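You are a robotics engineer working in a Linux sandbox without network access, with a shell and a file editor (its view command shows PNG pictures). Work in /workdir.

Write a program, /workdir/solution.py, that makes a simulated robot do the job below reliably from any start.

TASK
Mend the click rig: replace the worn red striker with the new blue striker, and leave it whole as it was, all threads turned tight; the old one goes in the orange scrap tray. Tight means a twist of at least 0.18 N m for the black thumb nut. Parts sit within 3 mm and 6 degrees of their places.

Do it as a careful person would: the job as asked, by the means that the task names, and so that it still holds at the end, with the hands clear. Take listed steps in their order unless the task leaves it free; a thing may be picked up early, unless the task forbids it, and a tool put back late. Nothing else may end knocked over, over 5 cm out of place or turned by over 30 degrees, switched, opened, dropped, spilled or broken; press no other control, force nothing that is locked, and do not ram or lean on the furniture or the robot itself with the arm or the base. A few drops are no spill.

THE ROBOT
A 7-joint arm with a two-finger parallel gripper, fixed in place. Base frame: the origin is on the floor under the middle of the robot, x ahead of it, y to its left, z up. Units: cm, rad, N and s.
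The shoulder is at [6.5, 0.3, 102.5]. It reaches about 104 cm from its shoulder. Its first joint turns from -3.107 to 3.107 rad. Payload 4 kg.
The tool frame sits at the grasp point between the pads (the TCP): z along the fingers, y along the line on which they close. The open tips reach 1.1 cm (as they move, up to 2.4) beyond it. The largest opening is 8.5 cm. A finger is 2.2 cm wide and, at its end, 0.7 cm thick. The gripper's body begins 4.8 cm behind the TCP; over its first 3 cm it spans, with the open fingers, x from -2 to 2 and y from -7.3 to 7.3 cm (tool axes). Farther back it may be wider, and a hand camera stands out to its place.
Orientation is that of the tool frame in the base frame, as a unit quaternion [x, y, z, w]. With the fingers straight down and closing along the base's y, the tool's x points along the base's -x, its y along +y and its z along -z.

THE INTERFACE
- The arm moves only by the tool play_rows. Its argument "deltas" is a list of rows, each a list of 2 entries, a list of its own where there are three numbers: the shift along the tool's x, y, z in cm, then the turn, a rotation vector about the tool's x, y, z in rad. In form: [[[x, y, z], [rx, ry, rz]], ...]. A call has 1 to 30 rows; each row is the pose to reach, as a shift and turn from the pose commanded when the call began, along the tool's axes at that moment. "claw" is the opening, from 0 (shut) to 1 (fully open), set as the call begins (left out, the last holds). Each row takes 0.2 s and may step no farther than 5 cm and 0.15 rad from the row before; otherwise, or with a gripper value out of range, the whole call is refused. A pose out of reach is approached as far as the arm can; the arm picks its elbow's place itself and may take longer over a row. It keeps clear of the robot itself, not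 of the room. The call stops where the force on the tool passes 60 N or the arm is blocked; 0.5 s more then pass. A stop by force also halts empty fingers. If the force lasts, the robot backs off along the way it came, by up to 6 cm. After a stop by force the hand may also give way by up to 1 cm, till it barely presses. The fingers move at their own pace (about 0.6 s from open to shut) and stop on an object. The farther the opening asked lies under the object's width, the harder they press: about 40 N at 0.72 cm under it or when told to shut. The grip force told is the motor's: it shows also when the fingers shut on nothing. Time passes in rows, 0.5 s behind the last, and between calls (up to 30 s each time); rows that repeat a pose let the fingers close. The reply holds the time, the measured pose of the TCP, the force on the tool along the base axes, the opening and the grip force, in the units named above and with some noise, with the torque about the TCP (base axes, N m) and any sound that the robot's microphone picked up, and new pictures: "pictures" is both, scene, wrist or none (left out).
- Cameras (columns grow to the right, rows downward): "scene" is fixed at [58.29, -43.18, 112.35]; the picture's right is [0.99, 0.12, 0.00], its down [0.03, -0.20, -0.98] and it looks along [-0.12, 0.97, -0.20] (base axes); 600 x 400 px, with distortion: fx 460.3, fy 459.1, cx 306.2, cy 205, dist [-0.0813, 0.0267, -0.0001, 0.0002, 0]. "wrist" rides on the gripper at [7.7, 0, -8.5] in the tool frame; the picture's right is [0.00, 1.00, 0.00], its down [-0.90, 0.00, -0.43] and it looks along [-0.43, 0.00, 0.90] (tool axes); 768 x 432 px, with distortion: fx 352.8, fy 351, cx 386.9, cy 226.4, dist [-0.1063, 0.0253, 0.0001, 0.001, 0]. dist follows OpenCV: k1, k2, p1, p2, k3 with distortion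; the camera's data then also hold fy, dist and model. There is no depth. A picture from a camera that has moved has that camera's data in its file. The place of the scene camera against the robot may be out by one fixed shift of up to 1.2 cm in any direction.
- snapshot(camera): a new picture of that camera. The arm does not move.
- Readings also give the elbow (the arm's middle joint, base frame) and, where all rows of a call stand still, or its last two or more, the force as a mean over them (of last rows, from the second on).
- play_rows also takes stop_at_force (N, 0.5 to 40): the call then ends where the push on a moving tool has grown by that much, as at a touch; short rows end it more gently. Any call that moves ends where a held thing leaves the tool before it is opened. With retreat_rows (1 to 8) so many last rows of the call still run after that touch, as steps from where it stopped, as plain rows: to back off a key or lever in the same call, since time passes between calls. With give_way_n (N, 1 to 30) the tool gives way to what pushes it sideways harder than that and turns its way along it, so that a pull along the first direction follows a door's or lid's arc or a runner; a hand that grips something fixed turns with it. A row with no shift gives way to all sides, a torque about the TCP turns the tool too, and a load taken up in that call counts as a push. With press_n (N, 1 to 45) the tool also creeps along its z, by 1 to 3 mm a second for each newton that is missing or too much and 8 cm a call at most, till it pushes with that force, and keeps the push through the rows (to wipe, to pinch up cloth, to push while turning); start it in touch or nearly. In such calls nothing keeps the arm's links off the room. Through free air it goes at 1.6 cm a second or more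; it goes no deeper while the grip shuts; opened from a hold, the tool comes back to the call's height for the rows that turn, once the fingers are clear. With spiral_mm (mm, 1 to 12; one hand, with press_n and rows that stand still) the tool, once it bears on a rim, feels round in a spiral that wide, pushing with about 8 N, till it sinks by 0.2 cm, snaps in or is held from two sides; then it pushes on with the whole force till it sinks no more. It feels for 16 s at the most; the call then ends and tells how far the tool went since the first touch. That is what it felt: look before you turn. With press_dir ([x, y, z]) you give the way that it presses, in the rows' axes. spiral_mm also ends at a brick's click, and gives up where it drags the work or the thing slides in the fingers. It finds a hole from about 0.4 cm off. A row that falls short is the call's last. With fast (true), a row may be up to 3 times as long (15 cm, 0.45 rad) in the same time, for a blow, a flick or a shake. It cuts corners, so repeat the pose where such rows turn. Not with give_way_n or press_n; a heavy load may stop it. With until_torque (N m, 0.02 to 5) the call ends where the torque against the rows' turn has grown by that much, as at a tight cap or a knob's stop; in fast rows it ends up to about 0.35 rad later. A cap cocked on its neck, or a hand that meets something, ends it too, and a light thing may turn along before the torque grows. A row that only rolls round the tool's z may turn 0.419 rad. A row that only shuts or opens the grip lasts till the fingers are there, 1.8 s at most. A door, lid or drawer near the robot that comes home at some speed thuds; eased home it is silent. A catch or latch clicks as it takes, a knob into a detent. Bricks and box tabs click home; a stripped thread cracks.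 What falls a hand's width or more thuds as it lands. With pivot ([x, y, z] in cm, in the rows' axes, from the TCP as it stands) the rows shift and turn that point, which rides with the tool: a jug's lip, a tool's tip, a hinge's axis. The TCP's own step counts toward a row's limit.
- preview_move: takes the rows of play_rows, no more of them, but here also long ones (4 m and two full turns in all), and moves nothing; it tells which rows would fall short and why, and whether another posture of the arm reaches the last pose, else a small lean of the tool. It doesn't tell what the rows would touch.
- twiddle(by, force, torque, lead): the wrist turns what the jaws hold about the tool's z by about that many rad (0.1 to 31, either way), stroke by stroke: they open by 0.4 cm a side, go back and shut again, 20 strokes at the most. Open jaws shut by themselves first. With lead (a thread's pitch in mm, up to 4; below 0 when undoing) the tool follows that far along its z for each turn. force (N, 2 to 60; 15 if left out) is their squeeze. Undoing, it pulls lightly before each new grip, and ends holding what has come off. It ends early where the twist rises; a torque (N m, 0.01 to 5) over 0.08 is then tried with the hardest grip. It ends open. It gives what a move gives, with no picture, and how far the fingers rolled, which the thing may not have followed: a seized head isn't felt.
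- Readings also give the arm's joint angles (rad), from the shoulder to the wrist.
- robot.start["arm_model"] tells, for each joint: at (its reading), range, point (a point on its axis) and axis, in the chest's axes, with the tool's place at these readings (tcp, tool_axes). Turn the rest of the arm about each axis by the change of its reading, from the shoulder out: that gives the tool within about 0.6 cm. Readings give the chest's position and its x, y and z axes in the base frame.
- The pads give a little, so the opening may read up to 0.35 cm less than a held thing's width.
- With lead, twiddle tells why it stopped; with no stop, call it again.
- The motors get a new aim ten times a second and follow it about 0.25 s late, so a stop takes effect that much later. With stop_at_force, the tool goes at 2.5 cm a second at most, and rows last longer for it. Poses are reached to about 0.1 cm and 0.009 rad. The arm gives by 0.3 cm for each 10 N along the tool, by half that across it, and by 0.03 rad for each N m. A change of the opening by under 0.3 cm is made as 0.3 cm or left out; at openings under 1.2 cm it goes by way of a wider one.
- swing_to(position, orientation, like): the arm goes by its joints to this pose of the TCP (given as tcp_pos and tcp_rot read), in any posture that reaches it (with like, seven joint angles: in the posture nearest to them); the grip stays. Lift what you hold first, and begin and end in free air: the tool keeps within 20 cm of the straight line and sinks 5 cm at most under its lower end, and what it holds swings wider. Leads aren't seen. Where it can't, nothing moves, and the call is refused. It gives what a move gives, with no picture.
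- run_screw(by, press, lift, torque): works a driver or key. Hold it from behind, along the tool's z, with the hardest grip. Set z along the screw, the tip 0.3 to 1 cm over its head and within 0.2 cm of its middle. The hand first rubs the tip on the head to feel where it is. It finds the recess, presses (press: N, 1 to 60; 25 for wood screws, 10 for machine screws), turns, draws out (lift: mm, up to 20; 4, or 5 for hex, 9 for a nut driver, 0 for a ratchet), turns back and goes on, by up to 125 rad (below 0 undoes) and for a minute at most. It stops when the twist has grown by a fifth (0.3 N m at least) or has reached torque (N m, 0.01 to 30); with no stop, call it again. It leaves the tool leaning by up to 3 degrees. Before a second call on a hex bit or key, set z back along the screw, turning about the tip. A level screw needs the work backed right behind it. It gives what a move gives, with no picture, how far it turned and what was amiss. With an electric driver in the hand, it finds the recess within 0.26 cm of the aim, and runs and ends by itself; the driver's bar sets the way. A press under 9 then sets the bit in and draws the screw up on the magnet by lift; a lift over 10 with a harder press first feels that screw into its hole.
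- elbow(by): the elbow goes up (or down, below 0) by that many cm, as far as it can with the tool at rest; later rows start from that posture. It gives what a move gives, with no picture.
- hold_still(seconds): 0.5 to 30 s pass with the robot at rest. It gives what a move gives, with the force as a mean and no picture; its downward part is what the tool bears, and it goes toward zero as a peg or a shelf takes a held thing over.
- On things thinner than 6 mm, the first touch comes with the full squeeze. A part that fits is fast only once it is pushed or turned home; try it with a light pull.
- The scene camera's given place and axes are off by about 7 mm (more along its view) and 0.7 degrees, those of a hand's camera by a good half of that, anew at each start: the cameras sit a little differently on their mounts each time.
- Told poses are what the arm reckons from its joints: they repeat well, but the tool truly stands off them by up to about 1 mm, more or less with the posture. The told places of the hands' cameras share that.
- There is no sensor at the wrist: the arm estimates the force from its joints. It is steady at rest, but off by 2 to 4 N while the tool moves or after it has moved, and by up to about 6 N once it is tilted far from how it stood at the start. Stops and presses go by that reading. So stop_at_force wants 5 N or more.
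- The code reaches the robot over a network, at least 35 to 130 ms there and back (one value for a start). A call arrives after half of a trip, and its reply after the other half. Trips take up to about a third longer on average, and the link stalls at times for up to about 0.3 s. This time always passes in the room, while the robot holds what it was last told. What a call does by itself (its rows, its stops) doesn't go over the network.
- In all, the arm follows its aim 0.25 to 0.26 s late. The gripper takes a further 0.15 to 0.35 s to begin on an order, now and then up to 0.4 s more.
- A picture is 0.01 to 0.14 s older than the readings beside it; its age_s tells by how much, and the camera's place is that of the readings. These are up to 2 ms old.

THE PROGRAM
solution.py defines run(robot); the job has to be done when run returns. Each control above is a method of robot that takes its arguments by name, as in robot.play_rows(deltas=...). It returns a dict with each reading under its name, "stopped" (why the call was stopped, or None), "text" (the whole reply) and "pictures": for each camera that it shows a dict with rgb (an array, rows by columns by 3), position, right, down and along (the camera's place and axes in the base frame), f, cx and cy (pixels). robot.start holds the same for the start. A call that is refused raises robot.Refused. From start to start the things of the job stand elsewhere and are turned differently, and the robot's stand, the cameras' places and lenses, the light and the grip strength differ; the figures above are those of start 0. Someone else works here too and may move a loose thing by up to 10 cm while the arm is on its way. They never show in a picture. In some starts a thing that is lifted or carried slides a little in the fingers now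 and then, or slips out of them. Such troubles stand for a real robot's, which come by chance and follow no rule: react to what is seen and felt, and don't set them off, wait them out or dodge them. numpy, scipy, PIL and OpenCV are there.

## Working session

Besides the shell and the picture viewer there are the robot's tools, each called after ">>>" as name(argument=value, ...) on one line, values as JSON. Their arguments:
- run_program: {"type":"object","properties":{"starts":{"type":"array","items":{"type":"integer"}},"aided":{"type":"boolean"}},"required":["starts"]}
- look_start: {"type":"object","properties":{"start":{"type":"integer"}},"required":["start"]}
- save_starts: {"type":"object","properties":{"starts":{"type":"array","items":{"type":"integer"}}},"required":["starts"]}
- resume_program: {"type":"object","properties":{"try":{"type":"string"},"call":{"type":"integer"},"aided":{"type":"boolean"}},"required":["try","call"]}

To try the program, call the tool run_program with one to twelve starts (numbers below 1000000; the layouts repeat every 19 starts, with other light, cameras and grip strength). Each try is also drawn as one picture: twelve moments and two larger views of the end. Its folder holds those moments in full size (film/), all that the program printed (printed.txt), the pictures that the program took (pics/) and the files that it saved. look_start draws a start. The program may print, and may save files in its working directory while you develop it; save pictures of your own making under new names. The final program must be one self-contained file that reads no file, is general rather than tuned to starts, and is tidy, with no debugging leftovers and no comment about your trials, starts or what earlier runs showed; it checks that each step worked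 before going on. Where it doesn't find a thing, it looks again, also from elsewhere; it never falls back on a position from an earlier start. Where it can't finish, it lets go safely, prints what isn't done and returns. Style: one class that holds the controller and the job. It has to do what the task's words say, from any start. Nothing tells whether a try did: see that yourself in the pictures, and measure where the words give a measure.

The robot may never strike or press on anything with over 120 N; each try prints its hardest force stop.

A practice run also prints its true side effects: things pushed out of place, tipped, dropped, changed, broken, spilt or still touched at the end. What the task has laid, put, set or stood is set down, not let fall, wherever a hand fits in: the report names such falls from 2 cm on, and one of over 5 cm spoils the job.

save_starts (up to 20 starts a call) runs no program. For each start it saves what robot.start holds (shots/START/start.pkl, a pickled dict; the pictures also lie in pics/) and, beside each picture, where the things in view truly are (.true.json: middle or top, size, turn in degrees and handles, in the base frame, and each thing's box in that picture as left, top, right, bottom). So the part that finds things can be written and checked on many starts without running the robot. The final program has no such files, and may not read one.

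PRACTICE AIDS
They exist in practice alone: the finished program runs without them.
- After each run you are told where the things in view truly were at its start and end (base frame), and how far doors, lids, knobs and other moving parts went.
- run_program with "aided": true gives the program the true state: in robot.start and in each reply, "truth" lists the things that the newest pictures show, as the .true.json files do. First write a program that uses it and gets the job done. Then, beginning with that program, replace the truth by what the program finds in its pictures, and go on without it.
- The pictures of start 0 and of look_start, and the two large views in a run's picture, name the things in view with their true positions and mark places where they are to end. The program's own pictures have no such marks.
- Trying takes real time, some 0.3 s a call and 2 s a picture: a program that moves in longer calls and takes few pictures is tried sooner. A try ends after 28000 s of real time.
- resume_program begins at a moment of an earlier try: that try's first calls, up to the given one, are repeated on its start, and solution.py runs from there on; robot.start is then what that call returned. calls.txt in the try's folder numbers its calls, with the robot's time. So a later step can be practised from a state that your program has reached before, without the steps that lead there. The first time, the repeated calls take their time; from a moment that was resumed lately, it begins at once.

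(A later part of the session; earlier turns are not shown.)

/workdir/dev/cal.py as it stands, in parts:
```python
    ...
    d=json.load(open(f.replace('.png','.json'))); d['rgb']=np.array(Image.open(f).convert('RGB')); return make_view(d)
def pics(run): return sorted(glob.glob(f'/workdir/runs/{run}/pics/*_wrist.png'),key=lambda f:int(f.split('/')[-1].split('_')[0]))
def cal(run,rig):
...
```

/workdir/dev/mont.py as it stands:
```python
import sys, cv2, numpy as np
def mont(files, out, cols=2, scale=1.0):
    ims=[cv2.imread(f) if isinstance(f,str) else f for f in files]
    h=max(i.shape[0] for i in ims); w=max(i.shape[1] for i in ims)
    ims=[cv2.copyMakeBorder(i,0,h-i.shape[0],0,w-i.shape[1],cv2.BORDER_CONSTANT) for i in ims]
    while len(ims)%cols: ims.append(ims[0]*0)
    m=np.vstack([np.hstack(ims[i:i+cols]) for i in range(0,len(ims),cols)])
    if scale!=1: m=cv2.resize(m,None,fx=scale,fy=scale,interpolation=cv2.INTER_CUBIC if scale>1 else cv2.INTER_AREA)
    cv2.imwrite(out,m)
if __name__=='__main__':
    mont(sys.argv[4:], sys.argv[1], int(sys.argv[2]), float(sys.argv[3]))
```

>>> run_program(starts=[4010,4012,4013,4014,4016,4017,4019,4021,4023,4025,4026,4027])

```text
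start 4010: the program ran to its end; ended at 1338 s after 349 calls; force stops 0; side effects: none; picture: runs/054_start4010/film.png
truly, at the start (base frame, cm): new blue striker middle [58.0, -43.5, 79.0], turned -90.0 degrees; blue striker middle [54.0, -23.1, 82.4], turned -90.0 degrees; orange buffer middle [54.0, -19.9, 85.5], turned -90.0 degrees; orange buffer middle [54.0, -23.1, 85.5], turned -90.0 degrees; white coil block middle [54.0, -21.5, 87.7], turned -90.0 degrees; yellow clamp bar middle [54.0, -21.5, 89.3], turned -90.0 degrees; black thumb nut middle [54.0, -12.7, 90.4], turned -90.0 degrees; black thumb nut middle [54.0, -30.3, 90.4], turned -90.0 degrees; worn red striker middle [54.0, -19.9, 82.4], turned -90.0 degrees; orange scrap tray top [58.0, 4.5, 75.4], turned -90.0 degrees
truly, at the end (base frame, cm): new blue striker middle [54.1, -19.9, 82.4], turned -90.0 degrees; blue striker middle [54.0, -23.1, 82.4], turned -90.0 degrees; orange buffer middle [54.0, -19.9, 85.5], turned -90.0 degrees; orange buffer middle [54.0, -23.1, 85.5], turned -90.0 degrees; white coil block middle [54.1, -21.5, 87.7], turned -90.0 degrees; yellow clamp bar middle [54.0, -21.5, 89.3], turned -90.0 degrees; black thumb nut middle [54.0, -12.7, 90.4], turned -29.0 degrees; black thumb nut middle [54.0, -30.3, 90.4], turned -78.0 degrees; worn red striker middle [57.3, 5.4, 76.2], turned -136.0 degrees; orange scrap tray top [58.0, 4.5, 75.4], turned -90.0 degrees; scroll wheel middle [54.9, -21.5, 78.6], turned to -0.0 degrees (shut 0.0, open 360.0); right mouse button middle [55.7, -19.7, 78.9], turned to -0.0 degrees (shut 0.0, open 1.0); left mouse button middle [55.7, -23.3, 78.9], turned to -0.0 degrees (shut 0.0, open 1.0); finished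 mouse middle [58.4, -21.5, 78.1], turned -90.0 degrees; white palm cover middle [62.2, -21.5, 78.6], turned -90.0 degrees; orange scrap tray middle [58.0, 4.5, 76.2], turned -90.0 degrees
truly, parts that move: left mouse button turns from 0 (shut) to 1 (open) degrees: -0 at the start, -0 to -0 on the way, -0 at the end; scroll wheel turns from 0 (shut) to 360 (open) degrees: -0 at the start, -0 to -0 on the way, -0 at the end; right mouse button turns from 0 (shut) to 1 (open) degrees: -0 at the start, -0 to -0 on the way, -0 at the end; yellow speed button slides from 0 (shut) to 1 (open) mm: -0 at the start, -0 to -0 on the way, -0 at the end; yellow thumb button slides from 0 (shut) to 1 (open) mm: -0 at the start, -0 to -0 on the way, -0 at the end
trying again: the coil block is not between the fingers as it should be
the rig is mended and the worn striker lies in the tray

start 4012: the program ran to its end; ended at 1302 s after 331 calls; force stops 0; side effects: none; picture: runs/054_start4012/film.png
truly, at the start (base frame, cm): new blue striker middle [68.0, -43.5, 79.0], turned -90.0 degrees; blue striker middle [64.0, -23.1, 82.4], turned -90.0 degrees; white coil block middle [64.0, -21.5, 87.7], turned -90.0 degrees; yellow clamp bar middle [64.0, -21.5, 89.3], turned -90.0 degrees; black thumb nut middle [64.0, -12.7, 90.4], turned -90.0 degrees; black thumb nut middle [64.0, -30.3, 90.4], turned -90.0 degrees; worn red striker middle [64.0, -19.9, 82.4], turned -90.0 degrees; orange scrap tray top [68.0, 4.5, 75.4], turned -90.0 degrees
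truly, at the end (base frame, cm): new blue striker middle [64.0, -19.9, 82.4], turned -60.0 degrees; blue striker middle [64.0, -23.1, 82.4], turned -90.0 degrees; white coil block middle [64.1, -21.5, 87.7], turned -90.0 degrees; yellow clamp bar middle [64.0, -21.5, 89.3], turned -90.0 degrees; black thumb nut middle [64.0, -12.7, 90.4], turned -30.0 degrees; black thumb nut middle [64.0, -30.3, 90.4], turned -74.0 degrees; worn red striker middle [67.4, 5.3, 76.2], turned -148.0 degrees; orange scrap tray top [68.0, 4.5, 75.4], turned -90.0 degrees; right mouse button middle [65.7, -19.7, 78.9], turned to -0.0 degrees (shut 0.0, open 1.0); left mouse button middle [65.7, -23.3, 78.9], turned to -0.0 degrees (shut 0.0, open 1.0); finished mouse middle [68.4, -21.5, 78.1], turned -90.0 degrees; white palm cover middle [72.2, -21.5, 78.6], turned -90.0 degrees; orange scrap tray middle [68.0, 4.5, 76.2], turned -90.0 degrees
truly, parts that move: left mouse button turns from 0 (shut) to 1 (open) degrees: -0 at the start, -0 to -0 on the way, -0 at the end; right mouse button turns from 0 (shut) to 1 (open) degrees: -0 at the start, -0 to -0 on the way, -0 at the end; yellow speed button slides from 0 (shut) to 1 (open) mm: -0 at the start, -0 to -0 on the way, -0 at the end; yellow thumb button slides from 0 (shut) to 1 (open) mm: -0 at the start, -0 to -0 on the way, -0 at the end; scroll wheel turns from 0 (shut) to 360 (open) degrees: -0 at the start, -0 to -0 on the way, -0 at the end
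the rig is mended and the worn striker lies in the tray

start 4013: the program ran to its end; ended at 1302 s after 334 calls; force stops 0; side effects: none; picture: runs/054_start4013/film.png
truly, at the start (base frame, cm): new blue striker middle [48.5, 63.0, 79.0], turned 0.0 degrees; blue striker middle [28.1, 59.0, 82.4], turned 0.0 degrees; orange buffer middle [24.9, 59.0, 85.5], turned 0.0 degrees; orange buffer middle [28.1, 59.0, 85.5], turned 0.0 degrees; white coil block middle [26.5, 59.0, 87.7], turned 0.0 degrees; yellow clamp bar middle [26.5, 59.0, 89.3], turned 0.0 degrees; black thumb nut middle [17.7, 59.0, 90.4], turned 0.0 degrees; black thumb nut middle [35.3, 59.0, 90.4], turned 0.0 degrees; worn red striker middle [24.9, 59.0, 82.4], turned 0.0 degrees; orange scrap tray top [0.5, 63.0, 75.4], turned 0.0 degrees
truly, at the end (base frame, cm): new blue striker middle [24.9, 59.0, 82.4], turned 15.0 degrees; blue striker middle [28.1, 59.0, 82.4], turned 0.0 degrees; orange buffer middle [24.9, 59.0, 85.5], turned 0.0 degrees; orange buffer middle [28.1, 59.0, 85.5], turned 0.0 degrees; white coil block middle [26.5, 59.0, 87.7], turned 0.0 degrees; yellow clamp bar middle [26.5, 59.0, 89.3], turned 0.0 degrees; black thumb nut middle [17.7, 59.0, 90.4], turned 60.0 degrees; black thumb nut middle [35.3, 59.0, 90.4], turned 13.0 degrees; worn red striker middle [-0.4, 62.4, 76.2], turned -46.0 degrees; orange scrap tray top [0.5, 63.0, 75.4], turned 0.0 degrees; left mouse button middle [28.3, 60.7, 78.9], turned to -0.0 degrees (shut 0.0, open 1.0); right mouse button middle [24.7, 60.7, 78.9], turned to -0.0 degrees (shut 0.0, open 1.0); finished mouse middle [26.5, 63.3, 78.1], turned 0.0 degrees; white palm cover middle [26.5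, 67.2, 78.6], turned 0.0 degrees; orange scrap tray middle [0.5, 63.0, 76.2], turned 0.0 degrees
truly, parts that move: right mouse button turns from 0 (shut) to 1 (open) degrees: -0 at the start, -0 to -0 on the way, -0 at the end; left mouse button turns from 0 (shut) to 1 (open) degrees: -0 at the start, -0 to -0 on the way, -0 at the end; yellow speed button slides from 0 (shut) to 1 (open) mm: -0 at the start, -0 to -0 on the way, -0 at the end; yellow thumb button slides from 0 (shut) to 1 (open) mm: -0 at the start, -0 to -0 on the way, -0 at the end; scroll wheel turns from 0 (shut) to 360 (open) degrees: -0 at the start, -0 to -0 on the way, -0 at the end
the rig is mended and the worn striker lies in the tray

start 4014: the program ran to its end; ended at 1350 s after 342 calls; force stops 0; side effects: none; picture: runs/054_start4014/film.png
truly, at the start (base frame, cm): new blue striker middle [48.5, 63.0, 79.0], turned 0.0 degrees; blue striker middle [28.1, 59.0, 82.4], turned 0.0 degrees; orange buffer middle [24.9, 59.0, 85.5], turned 0.0 degrees; orange buffer middle [28.1, 59.0, 85.5], turned 0.0 degrees; white coil block middle [26.5, 59.0, 87.7], turned 0.0 degrees; yellow clamp bar middle [26.5, 59.0, 89.3], turned 0.0 degrees; black thumb nut middle [17.7, 59.0, 90.4], turned 0.0 degrees; black thumb nut middle [35.3, 59.0, 90.4], turned 0.0 degrees; worn red striker middle [24.9, 59.0, 82.4], turned 0.0 degrees; orange scrap tray top [0.5, 63.0, 75.4], turned 0.0 degrees; right mouse button middle [24.7, 60.7, 78.9], turned to -0.0 degrees (shut 0.0, open 1.0); orange scrap tray middle [0.5, 63.0, 76.2], turned 0.0 degrees; left mouse button middle [28.3, 60.7, 78.9], turned to -0.0 degrees (shut 0.0, open 1.0); finished mouse middle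 [26.5, 63.3, 78.1], turned 0.0 degrees; white palm cover middle [26.5, 67.2, 78.6], turned 0.0 degrees
truly, at the end (base frame, cm): new blue striker middle [24.9, 59.0, 82.4], turned 157.0 degrees; blue striker middle [28.1, 59.0, 82.4], turned 0.0 degrees; orange buffer middle [25.0, 59.0, 85.5], turned -64.0 degrees; orange buffer middle [28.1, 59.0, 85.5], turned 0.0 degrees; white coil block middle [26.6, 59.0, 87.7], turned 0.0 degrees; yellow clamp bar middle [26.5, 59.0, 89.3], turned 0.0 degrees; black thumb nut middle [17.7, 59.0, 90.4], turned 65.0 degrees; black thumb nut middle [35.3, 59.0, 90.4], turned 19.0 degrees; worn red striker middle [-0.9, 63.0, 76.2], turned 132.0 degrees; orange scrap tray top [0.5, 63.0, 75.4], turned 0.0 degrees; right mouse button middle [24.7, 60.7, 78.9], turned to -0.0 degrees (shut 0.0, open 1.0); left mouse button middle [28.3, 60.7, 78.9], turned to -0.0 degrees (shut 0.0, open 1.0); finished mouse middle [26.5, 63.3, 78.1], turned 0.0 degrees; white palm cover middle [26.5, 67.2, 78.6], turned 0.0 degrees; orange scrap tray middle [0.5, 63.0, 76.2], turned 0.0 degrees
truly, parts that move: right mouse button turns from 0 (shut) to 1 (open) degrees: -0 at the start, -0 to -0 on the way, -0 at the end; left mouse button turns from 0 (shut) to 1 (open) degrees: -0 at the start, -0 to -0 on the way, -0 at the end; yellow speed button slides from 0 (shut) to 1 (open) mm: -0 at the start, -0 to -0 on the way, -0 at the end; yellow thumb button slides from 0 (shut) to 1 (open) mm: -0 at the start, -0 to -0 on the way, -0 at the end; scroll wheel turns from 0 (shut) to 360 (open) degrees: -0 at the start, -0 to -0 on the way, -0 at the end
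the rig is mended and the worn striker lies in the tray

start 4016: the program ran to its end; ended at 799 s after 276 calls; force stops 0; side effects: none; picture: runs/054_start4016/film.png
truly, at the start (base frame, cm): new blue striker middle [71.8, 17.3, 79.0], turned -45.0 degrees; blue striker middle [54.5, 28.9, 82.4], turned -45.0 degrees; orange buffer middle [52.3, 31.2, 85.5], turned -45.0 degrees; orange buffer middle [54.5, 28.9, 85.5], turned -45.0 degrees; white coil block middle [53.4, 30.1, 87.7], turned -45.0 degrees; yellow clamp bar middle [53.4, 30.1, 89.3], turned -45.0 degrees; black thumb nut middle [47.2, 36.3, 90.4], turned -45.0 degrees; black thumb nut middle [59.6, 23.8, 90.4], turned -45.0 degrees; worn red striker middle [52.3, 31.2, 82.4], turned -45.0 degrees; orange scrap tray top [37.8, 51.3, 75.4], turned -45.0 degrees; right mouse button middle [53.3, 32.5, 78.9], turned to -0.0 degrees (shut 0.0, open 1.0); orange scrap tray middle [37.8, 51.3, 76.2], turned -45.0 degrees; left mouse button middle [55.9, 30.0, 78.9], turned to -0.0 degrees (shut 0.0, open 1.0); finished mouse middle [56.5, 33.1, 78.1], turned -45.0 degrees; white palm cover middle [59.2, 35.9, 78.6], turned -45.0 degrees
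truly, at the end (base frame, cm): new blue striker middle [52.2, 31.2, 82.4], turned 162.0 degrees; blue striker middle [54.5, 28.9, 82.4], turned -45.0 degrees; orange buffer middle [52.0, 31.5, 85.9], turned 28.0 degrees; orange buffer middle [54.5, 28.9, 85.5], turned -45.0 degrees; white coil block middle [51.0, 6.4, 76.3], turned -45.0 degrees; yellow clamp bar middle [31.8, 25.5, 75.3], turned -45.0 degrees; black thumb nut middle [28.3, 38.9, 75.8], turned 45.0 degrees; black thumb nut middle [57.9, 9.3, 75.8], turned 0.0 degrees; worn red striker middle [36.8, 51.9, 76.2], turned 88.0 degrees; orange scrap tray top [37.9, 51.3, 75.4], turned -45.0 degrees; left mouse button middle [55.9, 30.0, 78.9], turned to -0.0 degrees (shut 0.0, open 1.0); right mouse button middle [53.3, 32.5, 78.9], turned to -0.0 degrees (shut 0.0, open 1.0); yellow speed button middle [55.8, 32.4, 79.6], slid to -0.0 (shut 0.0, open 0.1); yellow thumb button middle [57.8, 30.1, 78.4], slid to -0.0 (shut 0.0, open 0.1); frosted light guide middle [57.2, 33.9, 79.0], turned -45.0 degrees; finished mouse middle [56.5, 33.1, 78.1], turned -45.0 degrees
truly, parts that move: right mouse button turns from 0 (shut) to 1 (open) degrees: -0 at the start, -0 to -0 on the way, -0 at the end; left mouse button turns from 0 (shut) to 1 (open) degrees: -0 at the start, -0 to -0 on the way, -0 at the end; yellow speed button slides from 0 (shut) to 1 (open) mm: -0 at the start, -0 to -0 on the way, -0 at the end; yellow thumb button slides from 0 (shut) to 1 (open) mm: -0 at the start, -0 to -0 on the way, -0 at the end; scroll wheel turns from 0 (shut) to 360 (open) degrees: -0 at the start, -0 to -0 on the way, -0 at the end
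trying again: the buffer does not sit right
trying again: there is no room to reach the buffer
trying again: there is no room to reach the buffer
trying again: there is no room to reach the buffer
trying again: there is no room to reach the buffer
trying again: there is no room to reach the buffer
trying again: there is no room to reach the buffer
trying again: there is no room to reach the buffer
trying again: there is no room to reach the buffer
stopped: the same step went wrong again and again. Not done: put on the buffer; put on the coil block; put on the clamp bar; tighten the left thumb nut; tighten the right thumb nut

start 4017: the program ran to its end; ended at 1342 s after 353 calls; force stops 0; side effects: none; picture: runs/054_start4017/film.png
truly, at the start (base frame, cm): new blue striker middle [71.8, 17.3, 79.0], turned -45.0 degrees; blue striker middle [54.5, 28.9, 82.4], turned -45.0 degrees; orange buffer middle [52.3, 31.2, 85.5], turned -45.0 degrees; orange buffer middle [54.5, 28.9, 85.5], turned -45.0 degrees; white coil block middle [53.4, 30.1, 87.7], turned -45.0 degrees; yellow clamp bar middle [53.4, 30.1, 89.3], turned -45.0 degrees; black thumb nut middle [47.2, 36.3, 90.4], turned -45.0 degrees; black thumb nut middle [59.6, 23.8, 90.4], turned -45.0 degrees; worn red striker middle [52.3, 31.2, 82.4], turned -45.0 degrees; orange scrap tray top [37.8, 51.3, 75.4], turned -45.0 degrees; right mouse button middle [53.3, 32.5, 78.9], turned to -0.0 degrees (shut 0.0, open 1.0); scroll wheel middle [54.0, 30.7, 78.6], turned to -0.0 degrees (shut 0.0, open 360.0); left mouse button middle [55.9, 30.0, 78.9], turned to -0.0 degrees (shut 0.0, open 1.0); finished mouse middle [56.5, 33.1, 78.1], turned -45.0 degrees; white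 palm cover middle [59.2, 35.9, 78.6], turned -45.0 degrees; orange scrap tray middle [37.8, 51.3, 76.2], turned -45.0 degrees
truly, at the end (base frame, cm): new blue striker middle [52.3, 31.2, 82.4], turned -45.0 degrees; blue striker middle [54.5, 28.9, 82.4], turned -45.0 degrees; orange buffer middle [52.3, 31.2, 85.5], turned -45.0 degrees; orange buffer middle [54.5, 28.9, 85.5], turned -45.0 degrees; white coil block middle [53.4, 30.0, 87.7], turned -45.0 degrees; yellow clamp bar middle [53.4, 30.0, 89.3], turned -45.0 degrees; black thumb nut middle [47.2, 36.3, 90.4], turned 38.0 degrees; black thumb nut middle [59.6, 23.8, 90.4], turned -8.0 degrees; worn red striker middle [36.7, 51.5, 76.2], turned -91.0 degrees; orange scrap tray top [37.8, 51.3, 75.4], turned -45.0 degrees; scroll wheel middle [54.0, 30.7, 78.6], turned to -0.0 degrees (shut 0.0, open 360.0); right mouse button middle [53.3, 32.5, 78.9], turned to -0.0 degrees (shut 0.0, open 1.0); left mouse button middle [55.9, 30.0, 78.9], turned to -0.0 degrees (shut 0.0, open 1.0); finished mouse middle [56.5, 33.1, 78.1], turned -45.0 degrees; white palm cover middle [59.2, 35.9, 78.6], turned -45.0 degrees; orange scrap tray middle [37.8, 51.3, 76.2], turned -45.0 degrees
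truly, parts that move: right mouse button turns from 0 (shut) to 1 (open) degrees: -0 at the start, -0 to -0 on the way, -0 at the end; scroll wheel turns from 0 (shut) to 360 (open) degrees: -0 at the start, -0 to -0 on the way, -0 at the end; left mouse button turns from 0 (shut) to 1 (open) degrees: -0 at the start, -0 to -0 on the way, -0 at the end; yellow speed button slides from 0 (shut) to 1 (open) mm: -0 at the start, -0 to -0 on the way, -0 at the end; yellow thumb button slides from 0 (shut) to 1 (open) mm: -0 at the start, -0 to -0 on the way, -0 at the end
the rig is mended and the worn striker lies in the tray

start 4019: the program ran to its end; ended at 1338 s after 341 calls; force stops 0; side effects: none; picture: runs/054_start4019/film.png
truly, at the start (base frame, cm): new blue striker middle [64.7, 31.5, 79.0], turned -45.0 degrees; blue striker middle [47.4, 43.1, 82.4], turned -45.0 degrees; orange buffer middle [45.2, 45.3, 85.5], turned -45.0 degrees; white coil block middle [46.3, 44.2, 87.7], turned -45.0 degrees; yellow clamp bar middle [46.3, 44.2, 89.3], turned -45.0 degrees; black thumb nut middle [40.1, 50.4, 90.4], turned -45.0 degrees; black thumb nut middle [52.5, 38.0, 90.4], turned -45.0 degrees; worn red striker middle [45.2, 45.3, 82.4], turned -45.0 degrees; orange scrap tray top [34.6, 58.5, 75.4], turned -125.0 degrees
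truly, at the end (base frame, cm): new blue striker middle [45.2, 45.3, 82.4], turned -45.0 degrees; blue striker middle [47.4, 43.1, 82.4], turned -45.0 degrees; white coil block middle [46.4, 44.1, 87.7], turned -45.0 degrees; yellow clamp bar middle [46.3, 44.1, 89.3], turned -45.0 degrees; black thumb nut middle [40.1, 50.4, 90.4], turned 56.0 degrees; black thumb nut middle [52.5, 38.0, 90.4], turned 14.0 degrees; worn red striker middle [33.5, 58.3, 76.2], turned 115.0 degrees; orange scrap tray top [34.6, 58.5, 75.4], turned -125.0 degrees; left mouse button middle [48.8, 44.1, 78.9], turned to -0.0 degrees (shut 0.0, open 1.0); right mouse button middle [46.2, 46.7, 78.9], turned to -0.0 degrees (shut 0.0, open 1.0); finished mouse middle [49.4, 47.3, 78.1], turned -45.0 degrees; white palm cover middle [52.1, 50.0, 78.6], turned -45.0 degrees; orange scrap tray middle [34.6, 58.5, 76.2], turned -125.0 degrees; leaflet middle [62.8, 70.2, 88.3], turned -33.0 degrees
truly, parts that move: left mouse button turns from 0 (shut) to 1 (open) degrees: -0 at the start, -0 to -0 on the way, -0 at the end; right mouse button turns from 0 (shut) to 1 (open) degrees: -0 at the start, -0 to -0 on the way, -0 at the end; yellow speed button slides from 0 (shut) to 1 (open) mm: -0 at the start, -0 to -0 on the way, -0 at the end; yellow thumb button slides from 0 (shut) to 1 (open) mm: -0 at the start, -0 to -0 on the way, -0 at the end; scroll wheel turns from 0 (shut) to 360 (open) degrees: -0 at the start, -0 to -0 on the way, -0 at the end
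the rig is mended and the worn striker lies in the tray

start 4021: the program ran to its end; ended at 1295 s after 332 calls; force stops 0; side effects: none; picture: runs/054_start4021/film.png
truly, at the start (base frame, cm): new blue striker middle [68.2, 20.9, 79.0], turned -45.0 degrees; blue striker middle [51.0, 32.5, 82.4], turned -45.0 degrees; orange buffer middle [48.7, 34.7, 85.5], turned -45.0 degrees; orange buffer middle [51.0, 32.5, 85.5], turned -45.0 degrees; white coil block middle [49.9, 33.6, 87.7], turned -45.0 degrees; yellow clamp bar middle [49.9, 33.6, 89.3], turned -45.0 degrees; black thumb nut middle [43.6, 39.8, 90.4], turned -45.0 degrees; black thumb nut middle [56.1, 27.4, 90.4], turned -45.0 degrees; worn red striker middle [48.7, 34.7, 82.4], turned -45.0 degrees; orange scrap tray top [34.3, 54.8, 75.4], turned -45.0 degrees
truly, at the end (base frame, cm): new blue striker middle [48.7, 34.7, 82.4], turned -37.0 degrees; blue striker middle [51.0, 32.5, 82.4], turned -45.0 degrees; orange buffer middle [48.7, 34.7, 85.5], turned -26.0 degrees; orange buffer middle [51.0, 32.5, 85.5], turned -45.0 degrees; white coil block middle [49.9, 33.6, 87.7], turned -45.0 degrees; yellow clamp bar middle [49.9, 33.6, 89.3], turned -45.0 degrees; black thumb nut middle [43.6, 39.8, 90.4], turned 43.0 degrees; black thumb nut middle [56.1, 27.4, 90.4], turned -15.0 degrees; worn red striker middle [33.2, 55.0, 76.2], turned -94.0 degrees; orange scrap tray top [34.3, 54.8, 75.4], turned -45.0 degrees; right mouse button middle [49.8, 36.1, 78.9], turned to -0.0 degrees (shut 0.0, open 1.0); left mouse button middle [52.3, 33.5, 78.9], turned to -0.0 degrees (shut 0.0, open 1.0); finished mouse middle [52.9, 36.7, 78.1], turned -45.0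 degrees; white palm cover middle [55.7, 39.4, 78.6], turned -45.0 degrees; orange scrap tray middle [34.3, 54.8, 76.2], turned -45.0 degrees
truly, parts that move: left mouse button turns from 0 (shut) to 1 (open) degrees: -0 at the start, -0 to -0 on the way, -0 at the end; yellow speed button slides from 0 (shut) to 1 (open) mm: -0 at the start, -0 to -0 on the way, -0 at the end; right mouse button turns from 0 (shut) to 1 (open) degrees: -0 at the start, -0 to -0 on the way, -0 at the end; yellow thumb button slides from 0 (shut) to 1 (open) mm: -0 at the start, -0 to -0 on the way, -0 at the end; scroll wheel turns from 0 (shut) to 360 (open) degrees: -0 at the start, -0 to -0 on the way, -0 at the end
the rig is mended and the worn striker lies in the tray

start 4023: the program ran to its end; ended at 1297 s after 332 calls; force stops 0; side effects: none; picture: runs/054_start4023/film.png
truly, at the start (base frame, cm): new blue striker middle [58.0, -33.5, 79.0], turned -90.0 degrees; blue striker middle [54.0, -13.1, 82.4], turned -90.0 degrees; white coil block middle [54.0, -11.5, 87.7], turned -90.0 degrees; yellow clamp bar middle [54.0, -11.5, 89.3], turned -90.0 degrees; black thumb nut middle [54.0, -2.7, 90.4], turned -90.0 degrees; black thumb nut middle [54.0, -20.3, 90.4], turned -90.0 degrees; worn red striker middle [54.0, -9.9, 82.4], turned -90.0 degrees; orange scrap tray top [53.4, 6.4, 75.4], turned -16.0 degrees; right mouse button middle [55.7, -9.7, 78.9], turned to -0.0 degrees (shut 0.0, open 1.0); yellow speed button middle [57.4, -11.5, 79.6], slid to -0.0 (shut 0.0, open 0.1)
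truly, at the end (base frame, cm): new blue striker middle [54.0, -9.9, 82.4], turned -90.0 degrees; blue striker middle [54.0, -13.1, 82.4], turned -90.0 degrees; white coil block middle [54.0, -11.5, 87.7], turned -90.0 degrees; yellow clamp bar middle [54.0, -11.5, 89.3], turned -90.0 degrees; black thumb nut middle [54.0, -2.7, 90.4], turned -3.0 degrees; black thumb nut middle [54.0, -20.3, 90.4], turned -80.0 degrees; worn red striker middle [53.0, 7.5, 76.2], turned 29.0 degrees; orange scrap tray top [53.4, 6.3, 75.4], turned -16.0 degrees; right mouse button middle [55.7, -9.7, 78.9], turned to -0.0 degrees (shut 0.0, open 1.0); left mouse button middle [55.7, -13.3, 78.9], turned to -0.0 degrees (shut 0.0, open 1.0); yellow speed button middle [57.4, -11.5, 79.6], slid to -0.0 (shut 0.0, open 0.1); finished mouse middle [58.4, -11.5, 78.1], turned -90.0 degrees; white palm cover middle [62.2, -11.5, 78.6], turned -90.0 degrees; orange scrap tray middle [53.4, 6.3, 76.2], turned -16.0 degrees
truly, parts that move: right mouse button turns from 0 (shut) to 1 (open) degrees: -0 at the start, -0 to -0 on the way, -0 at the end; yellow speed button slides from 0 (shut) to 1 (open) mm: -0 at the start, -0 to -0 on the way, -0 at the end; left mouse button turns from 0 (shut) to 1 (open) degrees: -0 at the start, -0 to -0 on the way, -0 at the end; yellow thumb button slides from 0 (shut) to 1 (open) mm: -0 at the start, -0 to -0 on the way, -0 at the end; scroll wheel turns from 0 (shut) to 360 (open) degrees: -0 at the start, -0 to -0 on the way, -0 at the end
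the rig is mended and the worn striker lies in the tray

start 4025: the program ran to its end; ended at 810 s after 296 calls; force stops 0; side effects: none; picture: runs/054_start4025/film.png
truly, at the start (base frame, cm): new blue striker middle [20.9, -75.3, 79.0], turned -135.0 degrees; blue striker middle [32.5, -58.1, 82.4], turned -135.0 degrees; orange buffer middle [34.7, -55.8, 85.5], turned -135.0 degrees; orange buffer middle [32.5, -58.1, 85.5], turned -135.0 degrees; white coil block middle [33.6, -56.9, 87.7], turned -135.0 degrees; yellow clamp bar middle [33.6, -56.9, 89.3], turned -135.0 degrees; black thumb nut middle [39.8, -50.7, 90.4], turned -135.0 degrees; black thumb nut middle [27.4, -63.1, 90.4], turned -135.0 degrees; worn red striker middle [34.7, -55.8, 82.4], turned -135.0 degrees; orange scrap tray top [54.8, -41.4, 75.4], turned -135.0 degrees
truly, at the end (base frame, cm): new blue striker middle [34.7, -55.8, 82.4], turned 143.0 degrees; blue striker middle [32.5, -58.1, 82.4], turned -135.0 degrees; orange buffer middle [33.7, -56.9, 85.3], turned 98.0 degrees; orange buffer middle [32.4, -58.1, 85.5], turned -135.0 degrees; white coil block middle [9.9, -54.5, 76.3], turned -135.0 degrees; yellow clamp bar middle [28.9, -35.4, 75.3], turned -135.0 degrees; black thumb nut middle [42.5, -31.9, 75.8], turned -61.0 degrees; black thumb nut middle [12.7, -61.6, 75.8], turned -105.0 degrees; worn red striker middle [54.6, -40.3, 76.2], turned -179.0 degrees; orange scrap tray top [54.8, -41.4, 75.4], turned -135.0 degrees; left mouse button middle [33.5, -59.4, 78.9], turned to -0.0 degrees (shut 0.0, open 1.0); right mouse button middle [36.1, -56.8, 78.9], turned to -0.0 degrees (shut 0.0, open 1.0); yellow speed button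 middle [36.0, -59.3, 79.6], slid to -0.0 (shut 0.0, open 0.1); yellow thumb button middle [33.6, -61.3, 78.4], slid to -0.0 (shut 0.0, open 0.1); frosted light guide middle [37.4, -60.8, 79.0], turned -135.0 degrees; finished mouse middle [36.7, -60.0, 78.1], turned -135.0 degrees
truly, parts that move: left mouse button turns from 0 (shut) to 1 (open) degrees: -0 at the start, -0 to -0 on the way, -0 at the end; right mouse button turns from 0 (shut) to 1 (open) degrees: -0 at the start, -0 to -0 on the way, -0 at the end; yellow speed button slides from 0 (shut) to 1 (open) mm: -0 at the start, -0 to -0 on the way, -0 at the end; yellow thumb button slides from 0 (shut) to 1 (open) mm: -0 at the start, -0 to -0 on the way, -0 at the end; scroll wheel turns from 0 (shut) to 360 (open) degrees: -0 at the start, -0 to -0 on the way, -0 at the end
stopped: the buffer is nowhere to be seen. Not done: put on the buffer; put on the coil block; put on the clamp bar; tighten the left thumb nut; tighten the right thumb nut

start 4026: the program ran to its end; ended at 1355 s after 355 calls; force stops 0; side effects: none; picture: runs/054_start4026/film.png
truly, at the start (base frame, cm): new blue striker middle [82.4, 13.8, 79.0], turned -45.0 degrees; blue striker middle [65.1, 25.4, 82.4], turned -45.0 degrees; orange buffer middle [62.9, 27.6, 85.5], turned -45.0 degrees; white coil block middle [64.0, 26.5, 87.7], turned -45.0 degrees; yellow clamp bar middle [64.0, 26.5, 89.3], turned -45.0 degrees; black thumb nut middle [57.8, 32.7, 90.4], turned -45.0 degrees; black thumb nut middle [70.2, 20.3, 90.4], turned -45.0 degrees; worn red striker middle [62.9, 27.6, 82.4], turned -45.0 degrees; orange scrap tray top [48.4, 47.7, 75.4], turned -45.0 degrees; left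 mouse button middle [66.5, 26.4, 78.9], turned to -0.0 degrees (shut 0.0, open 1.0); right mouse button middle [63.9, 29.0, 78.9], turned to -0.0 degrees (shut 0.0, open 1.0); yellow speed button middle [66.4, 28.9, 79.6], slid to -0.0 (shut 0.0, open 0.1)
truly, at the end (base frame, cm): new blue striker middle [62.8, 27.7, 82.4], turned -45.0 degrees; blue striker middle [65.1, 25.4, 82.4], turned -45.0 degrees; white coil block middle [64.1, 26.5, 87.7], turned -45.0 degrees; yellow clamp bar middle [64.0, 26.5, 89.3], turned -45.0 degrees; black thumb nut middle [57.8, 32.7, 90.4], turned 7.0 degrees; black thumb nut middle [70.2, 20.3, 90.4], turned 13.0 degrees; worn red striker middle [47.5, 47.9, 76.2], turned 91.0 degrees; orange scrap tray top [48.5, 47.7, 75.4], turned -45.0 degrees; left mouse button middle [66.5, 26.4, 78.9], turned to -0.0 degrees (shut 0.0, open 1.0); right mouse button middle [63.9, 29.0, 78.9], turned to -0.0 degrees (shut 0.0, open 1.0); finished mouse middle [67.1, 29.6, 78.1], turned -45.0 degrees; white palm cover middle [69.8, 32.3, 78.6], turned -45.0 degrees; orange scrap tray middle [48.5, 47.7, 76.2], turned -45.0 degrees
truly, parts that move: left mouse button turns from 0 (shut) to 1 (open) degrees: -0 at the start, -0 to -0 on the way, -0 at the end; right mouse button turns from 0 (shut) to 1 (open) degrees: -0 at the start, -0 to -0 on the way, -0 at the end; yellow speed button slides from 0 (shut) to 1 (open) mm: -0 at the start, -0 to -0 on the way, -0 at the end; yellow thumb button slides from 0 (shut) to 1 (open) mm: -0 at the start, -0 to -0 on the way, -0 at the end; scroll wheel turns from 0 (shut) to 360 (open) degrees: -0 at the start, -0 to -0 on the way, -0 at the end
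trying again: the right thumb nut slipped out of the fingers
the rig is mended and the worn striker lies in the tray

start 4027: the program ran to its end; ended at 1366 s after 376 calls; force stops 0; side effects: none; picture: runs/054_start4027/film.png
truly, at the start (base frame, cm): new blue striker middle [48.5, 63.0, 79.0], turned 0.0 degrees; blue striker middle [28.1, 59.0, 82.4], turned 0.0 degrees; orange buffer middle [24.9, 59.0, 85.5], turned 0.0 degrees; orange buffer middle [28.1, 59.0, 85.5], turned 0.0 degrees; white coil block middle [26.5, 59.0, 87.7], turned 0.0 degrees; yellow clamp bar middle [26.5, 59.0, 89.3], turned 0.0 degrees; black thumb nut middle [17.7, 59.0, 90.4], turned 0.0 degrees; black thumb nut middle [35.3, 59.0, 90.4], turned 0.0 degrees; worn red striker middle [24.9, 59.0, 82.4], turned 0.0 degrees; orange scrap tray top [0.5, 63.0, 75.4], turned 0.0 degrees
truly, at the end (base frame, cm): new blue striker middle [24.9, 59.0, 82.4], turned 15.0 degrees; blue striker middle [28.1, 59.0, 82.4], turned 0.0 degrees; orange buffer middle [24.9, 59.0, 85.5], turned 0.0 degrees; orange buffer middle [28.1, 59.0, 85.5], turned 0.0 degrees; white coil block middle [26.6, 59.1, 87.7], turned 0.0 degrees; yellow clamp bar middle [26.5, 59.0, 89.3], turned 0.0 degrees; black thumb nut middle [17.7, 59.0, 90.4], turned 60.0 degrees; black thumb nut middle [35.3, 59.0, 90.4], turned 10.0 degrees; worn red striker middle [-0.6, 62.4, 76.2], turned 134.0 degrees; orange scrap tray top [0.5, 63.0, 75.4], turned 0.0 degrees; left mouse button middle [28.3, 60.7, 78.9], turned to -0.0 degrees (shut 0.0, open 1.0); right mouse button middle [24.7, 60.7, 78.9], turned to -0.0 degrees (shut 0.0, open 1.0); finished mouse middle [26.5,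 63.3, 78.1], turned 0.0 degrees; white palm cover middle [26.5, 67.2, 78.6], turned 0.0 degrees; orange scrap tray middle [0.5, 63.0, 76.2], turned 0.0 degrees; leaflet middle [29.9, 88.9, 88.3], turned 0.0 degrees
truly, parts that move: right mouse button turns from 0 (shut) to 1 (open) degrees: -0 at the start, -0 to -0 on the way, -0 at the end; left mouse button turns from 0 (shut) to 1 (open) degrees: -0 at the start, -0 to -0 on the way, -0 at the end; yellow speed button slides from 0 (shut) to 1 (open) mm: -0 at the start, -0 to -0 on the way, -0 at the end; yellow thumb button slides from 0 (shut) to 1 (open) mm: -0 at the start, -0 to -0 on the way, -0 at the end; scroll wheel turns from 0 (shut) to 360 (open) degrees: -0 at the start, -0 to -0 on the way, -0 at the end
trying again: the coil block slipped out of the fingers
trying again: the left thumb nut is no longer where it was seen
the rig is mended and the worn striker lies in the tray
```

```bash
cd /workdir; for s in 4016 4025 4014 4013; do echo "== $s"; sed -n 183,250p runs/054_start$s/calls.txt | awk '{printf "%s:%s%s ", $1,int($2),substr($4,1,2)}'; echo; ls runs/054_start$s/pics/*_wrist.png | xargs -n1 basename | sed 's/_wrist.png//' | awk '$1>200 && $1<300' | tr '\n' ' '; echo; done
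f(){ ls runs/054_start$1/pics/*_wrist.png | awk -F/ '{n=substr($NF,1,3)+0} n>='$2 | head -$3; }; python3 dev/mont.py v/m1.png 4 0.48 $(f 4016 210 12) $(f 4025 210 12)
```

```text
== 4016
183:674sn 184:677sw 185:678ho 186:678sn 187:679pl 188:680sw 189:682pl 190:682sn 191:684pl 192:687pl 193:688pl 194:691pl 195:691pr 196:691pr 197:696pl 198:697pl 199:697sn 200:699pl 201:706pl 202:707pl 203:707sn 204:709pl 205:711pl 206:711sn 207:712pl 208:714sw 209:715ho 210:715sn 211:716pl 212:717sw 213:720pl 214:720sn 215:721pl 216:723pl 217:725pl 218:726pl 219:726pr 220:727pr 221:727pl 222:731pl 223:731sn 224:733pl 225:738pl 226:738sn 227:739pl 228:741pl 229:741sn 230:742pl 231:743sw 232:744ho 233:744sn 234:746pl 235:748pl 236:749sw 237:750ho 238:750sn 239:753pl 240:755pl 241:756sw 242:757ho 243:757sn 244:759pl 245:760pl 246:761sw 247:762ho 248:762sn 249:765pl 250:767pl 
205 206 209 213 222 227 230 234 238 247 250 253 258 263 268 273 278 283 288 294 299 
== 4025
183:666sw 184:667ho 185:667sn 186:667sn 187:670sw 188:671ho 189:671sn 190:672pl 191:673sw 192:675pl 193:675sn 194:676pl 195:680pl 196:681pl 197:684pl 198:684pr 199:684pr 200:689pl 201:690pl 202:690sn 203:692pl 204:699pl 205:699sn 206:701pl 207:703pl 208:703sn 209:704pl 210:707sw 211:708ho 212:708sn 213:709pl 214:710sw 215:712pl 216:712sn 217:714pl 218:716pl 219:718pl 220:719pl 221:719pr 222:720pr 223:721pl 224:724pl 225:724sn 226:726pl 227:729pl 228:730pl 229:730sn 230:731pl 231:734pl 232:735pl 233:735sn 234:736pl 235:740pl 236:740sn 237:742pl 238:743pl 239:743sn 240:745pl 241:746sw 242:747ho 243:747sn 244:749sw 245:752pl 246:753ho 247:753sn 248:755sw 249:756pl 250:757ho 
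209 210 213 217 226 230 233 237 241 250 254 258 262 265 269 273 277 281 285 289 293 298 
== 4014
183:695pl 184:697pl 185:702sw 186:703ho 187:703sn 188:703sn 189:706sw 190:708ho 191:708sn 192:709pl 193:710sw 194:712pl 195:712sn 196:714pl 197:717pl 198:718pl 199:721pl 200:721pr 201:721pr 202:727pl 203:728pl 204:728sn 205:730pl 206:737pl 207:739pl 208:739sn 209:740pl 210:742pl 211:742sn 212:744pl 213:746sw 214:747ho 215:747sn 216:749pl 217:750sw 218:752pl 219:752sn 220:754pl 221:756pl 222:759pl 223:760pl 224:760pr 225:761pr 226:762pl 227:765pl 228:765sn 229:767pl 230:770pl 231:771pl 232:771sn 233:773pl 234:777pl 235:777sn 236:778pl 237:780pl 238:780sn 239:782pl 240:784sw 241:785ho 242:785sn 243:787pl 244:788sw 245:790pl 246:790sn 247:792pl 248:795pl 249:796pl 250:797sn 
203 212 213 216 220 229 234 237 241 245 254 258 262 265 269 273 277 283 288 291 295 299 
== 4013
183:680sn 184:680sn 185:683sw 186:684ho 187:684sn 188:685pl 189:687sw 190:689pl 191:689sn 192:690pl 193:693pl 194:694pl 195:697pl 196:697pr 197:698pr 198:703pl 199:704pl 200:704sn 201:706pl 202:713pl 203:714pl 204:714sn 205:716pl 206:718pl 207:718sn 208:719pl 209:721sw 210:722ho 211:723sn 212:724pl 213:724sw 214:727pl 215:727sn 216:728pl 217:731pl 218:733pl 219:734pl 220:734pr 221:734pr 222:735pl 223:739pl 224:739sn 225:741pl 226:746pl 227:746sn 228:747pl 229:749pl 230:749sn 231:750pl 232:752sw 233:753ho 234:753sn 235:755pl 236:756sw 237:758pl 238:758sn 239:759pl 240:762pl 241:764pl 242:764sn 243:766pl 244:766pr 245:766pr 246:767pl 247:772pl 248:772sn 249:774pl 250:780pl 
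207 208 211 215 224 229 232 236 240 249 252 255 260 264 268 274 278 281 286 290 294 
```

View /workdir/v/m1.png

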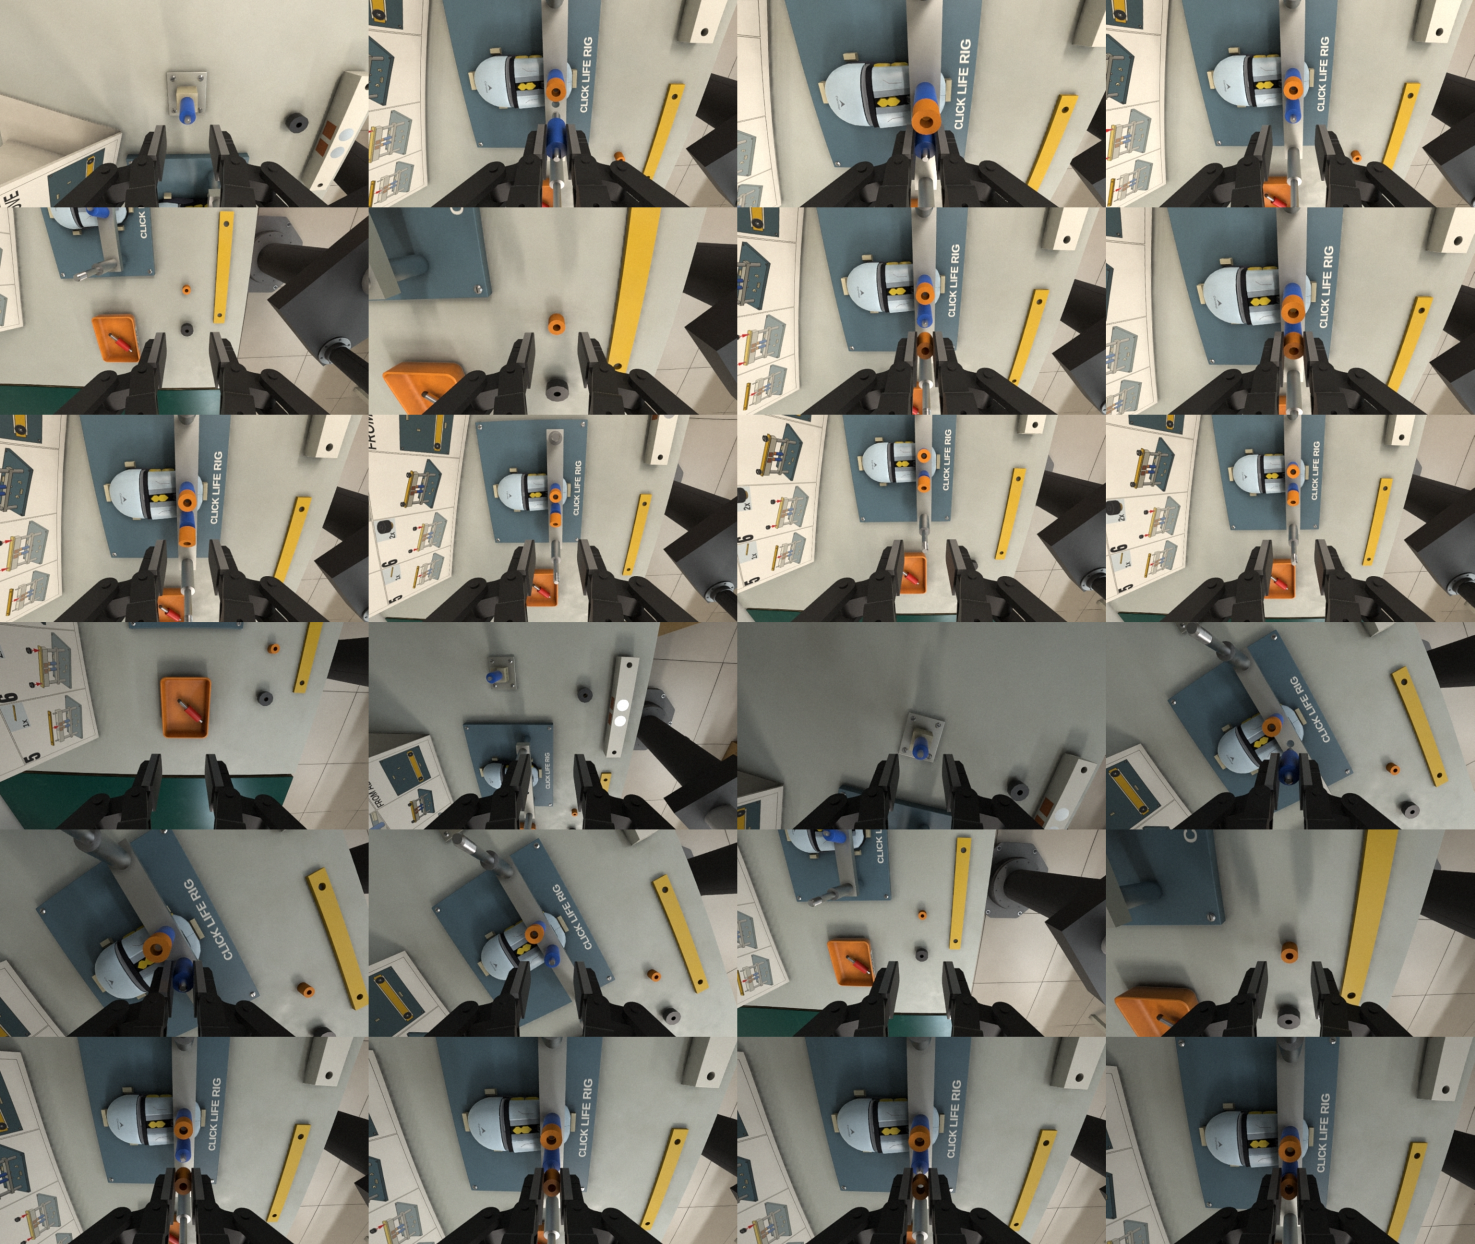

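```bash
cd /workdir; cp dev/final_049.py solution.py; cp dev/src_049/*.py src/; cmp solution.py runs/049_start2015/solution.py && echo "same as tried"; f(){ ls runs/054_start$1/pics/*_wrist.png | awk -F/ '{n=substr($NF,1,3)+0} n>=250' | head -4; }; python3 dev/mont.py v/m2.png 4 0.45 $(f 4012) $(f 4019) $(f 4023) $(f 4026)
```

```text
same as tried
```

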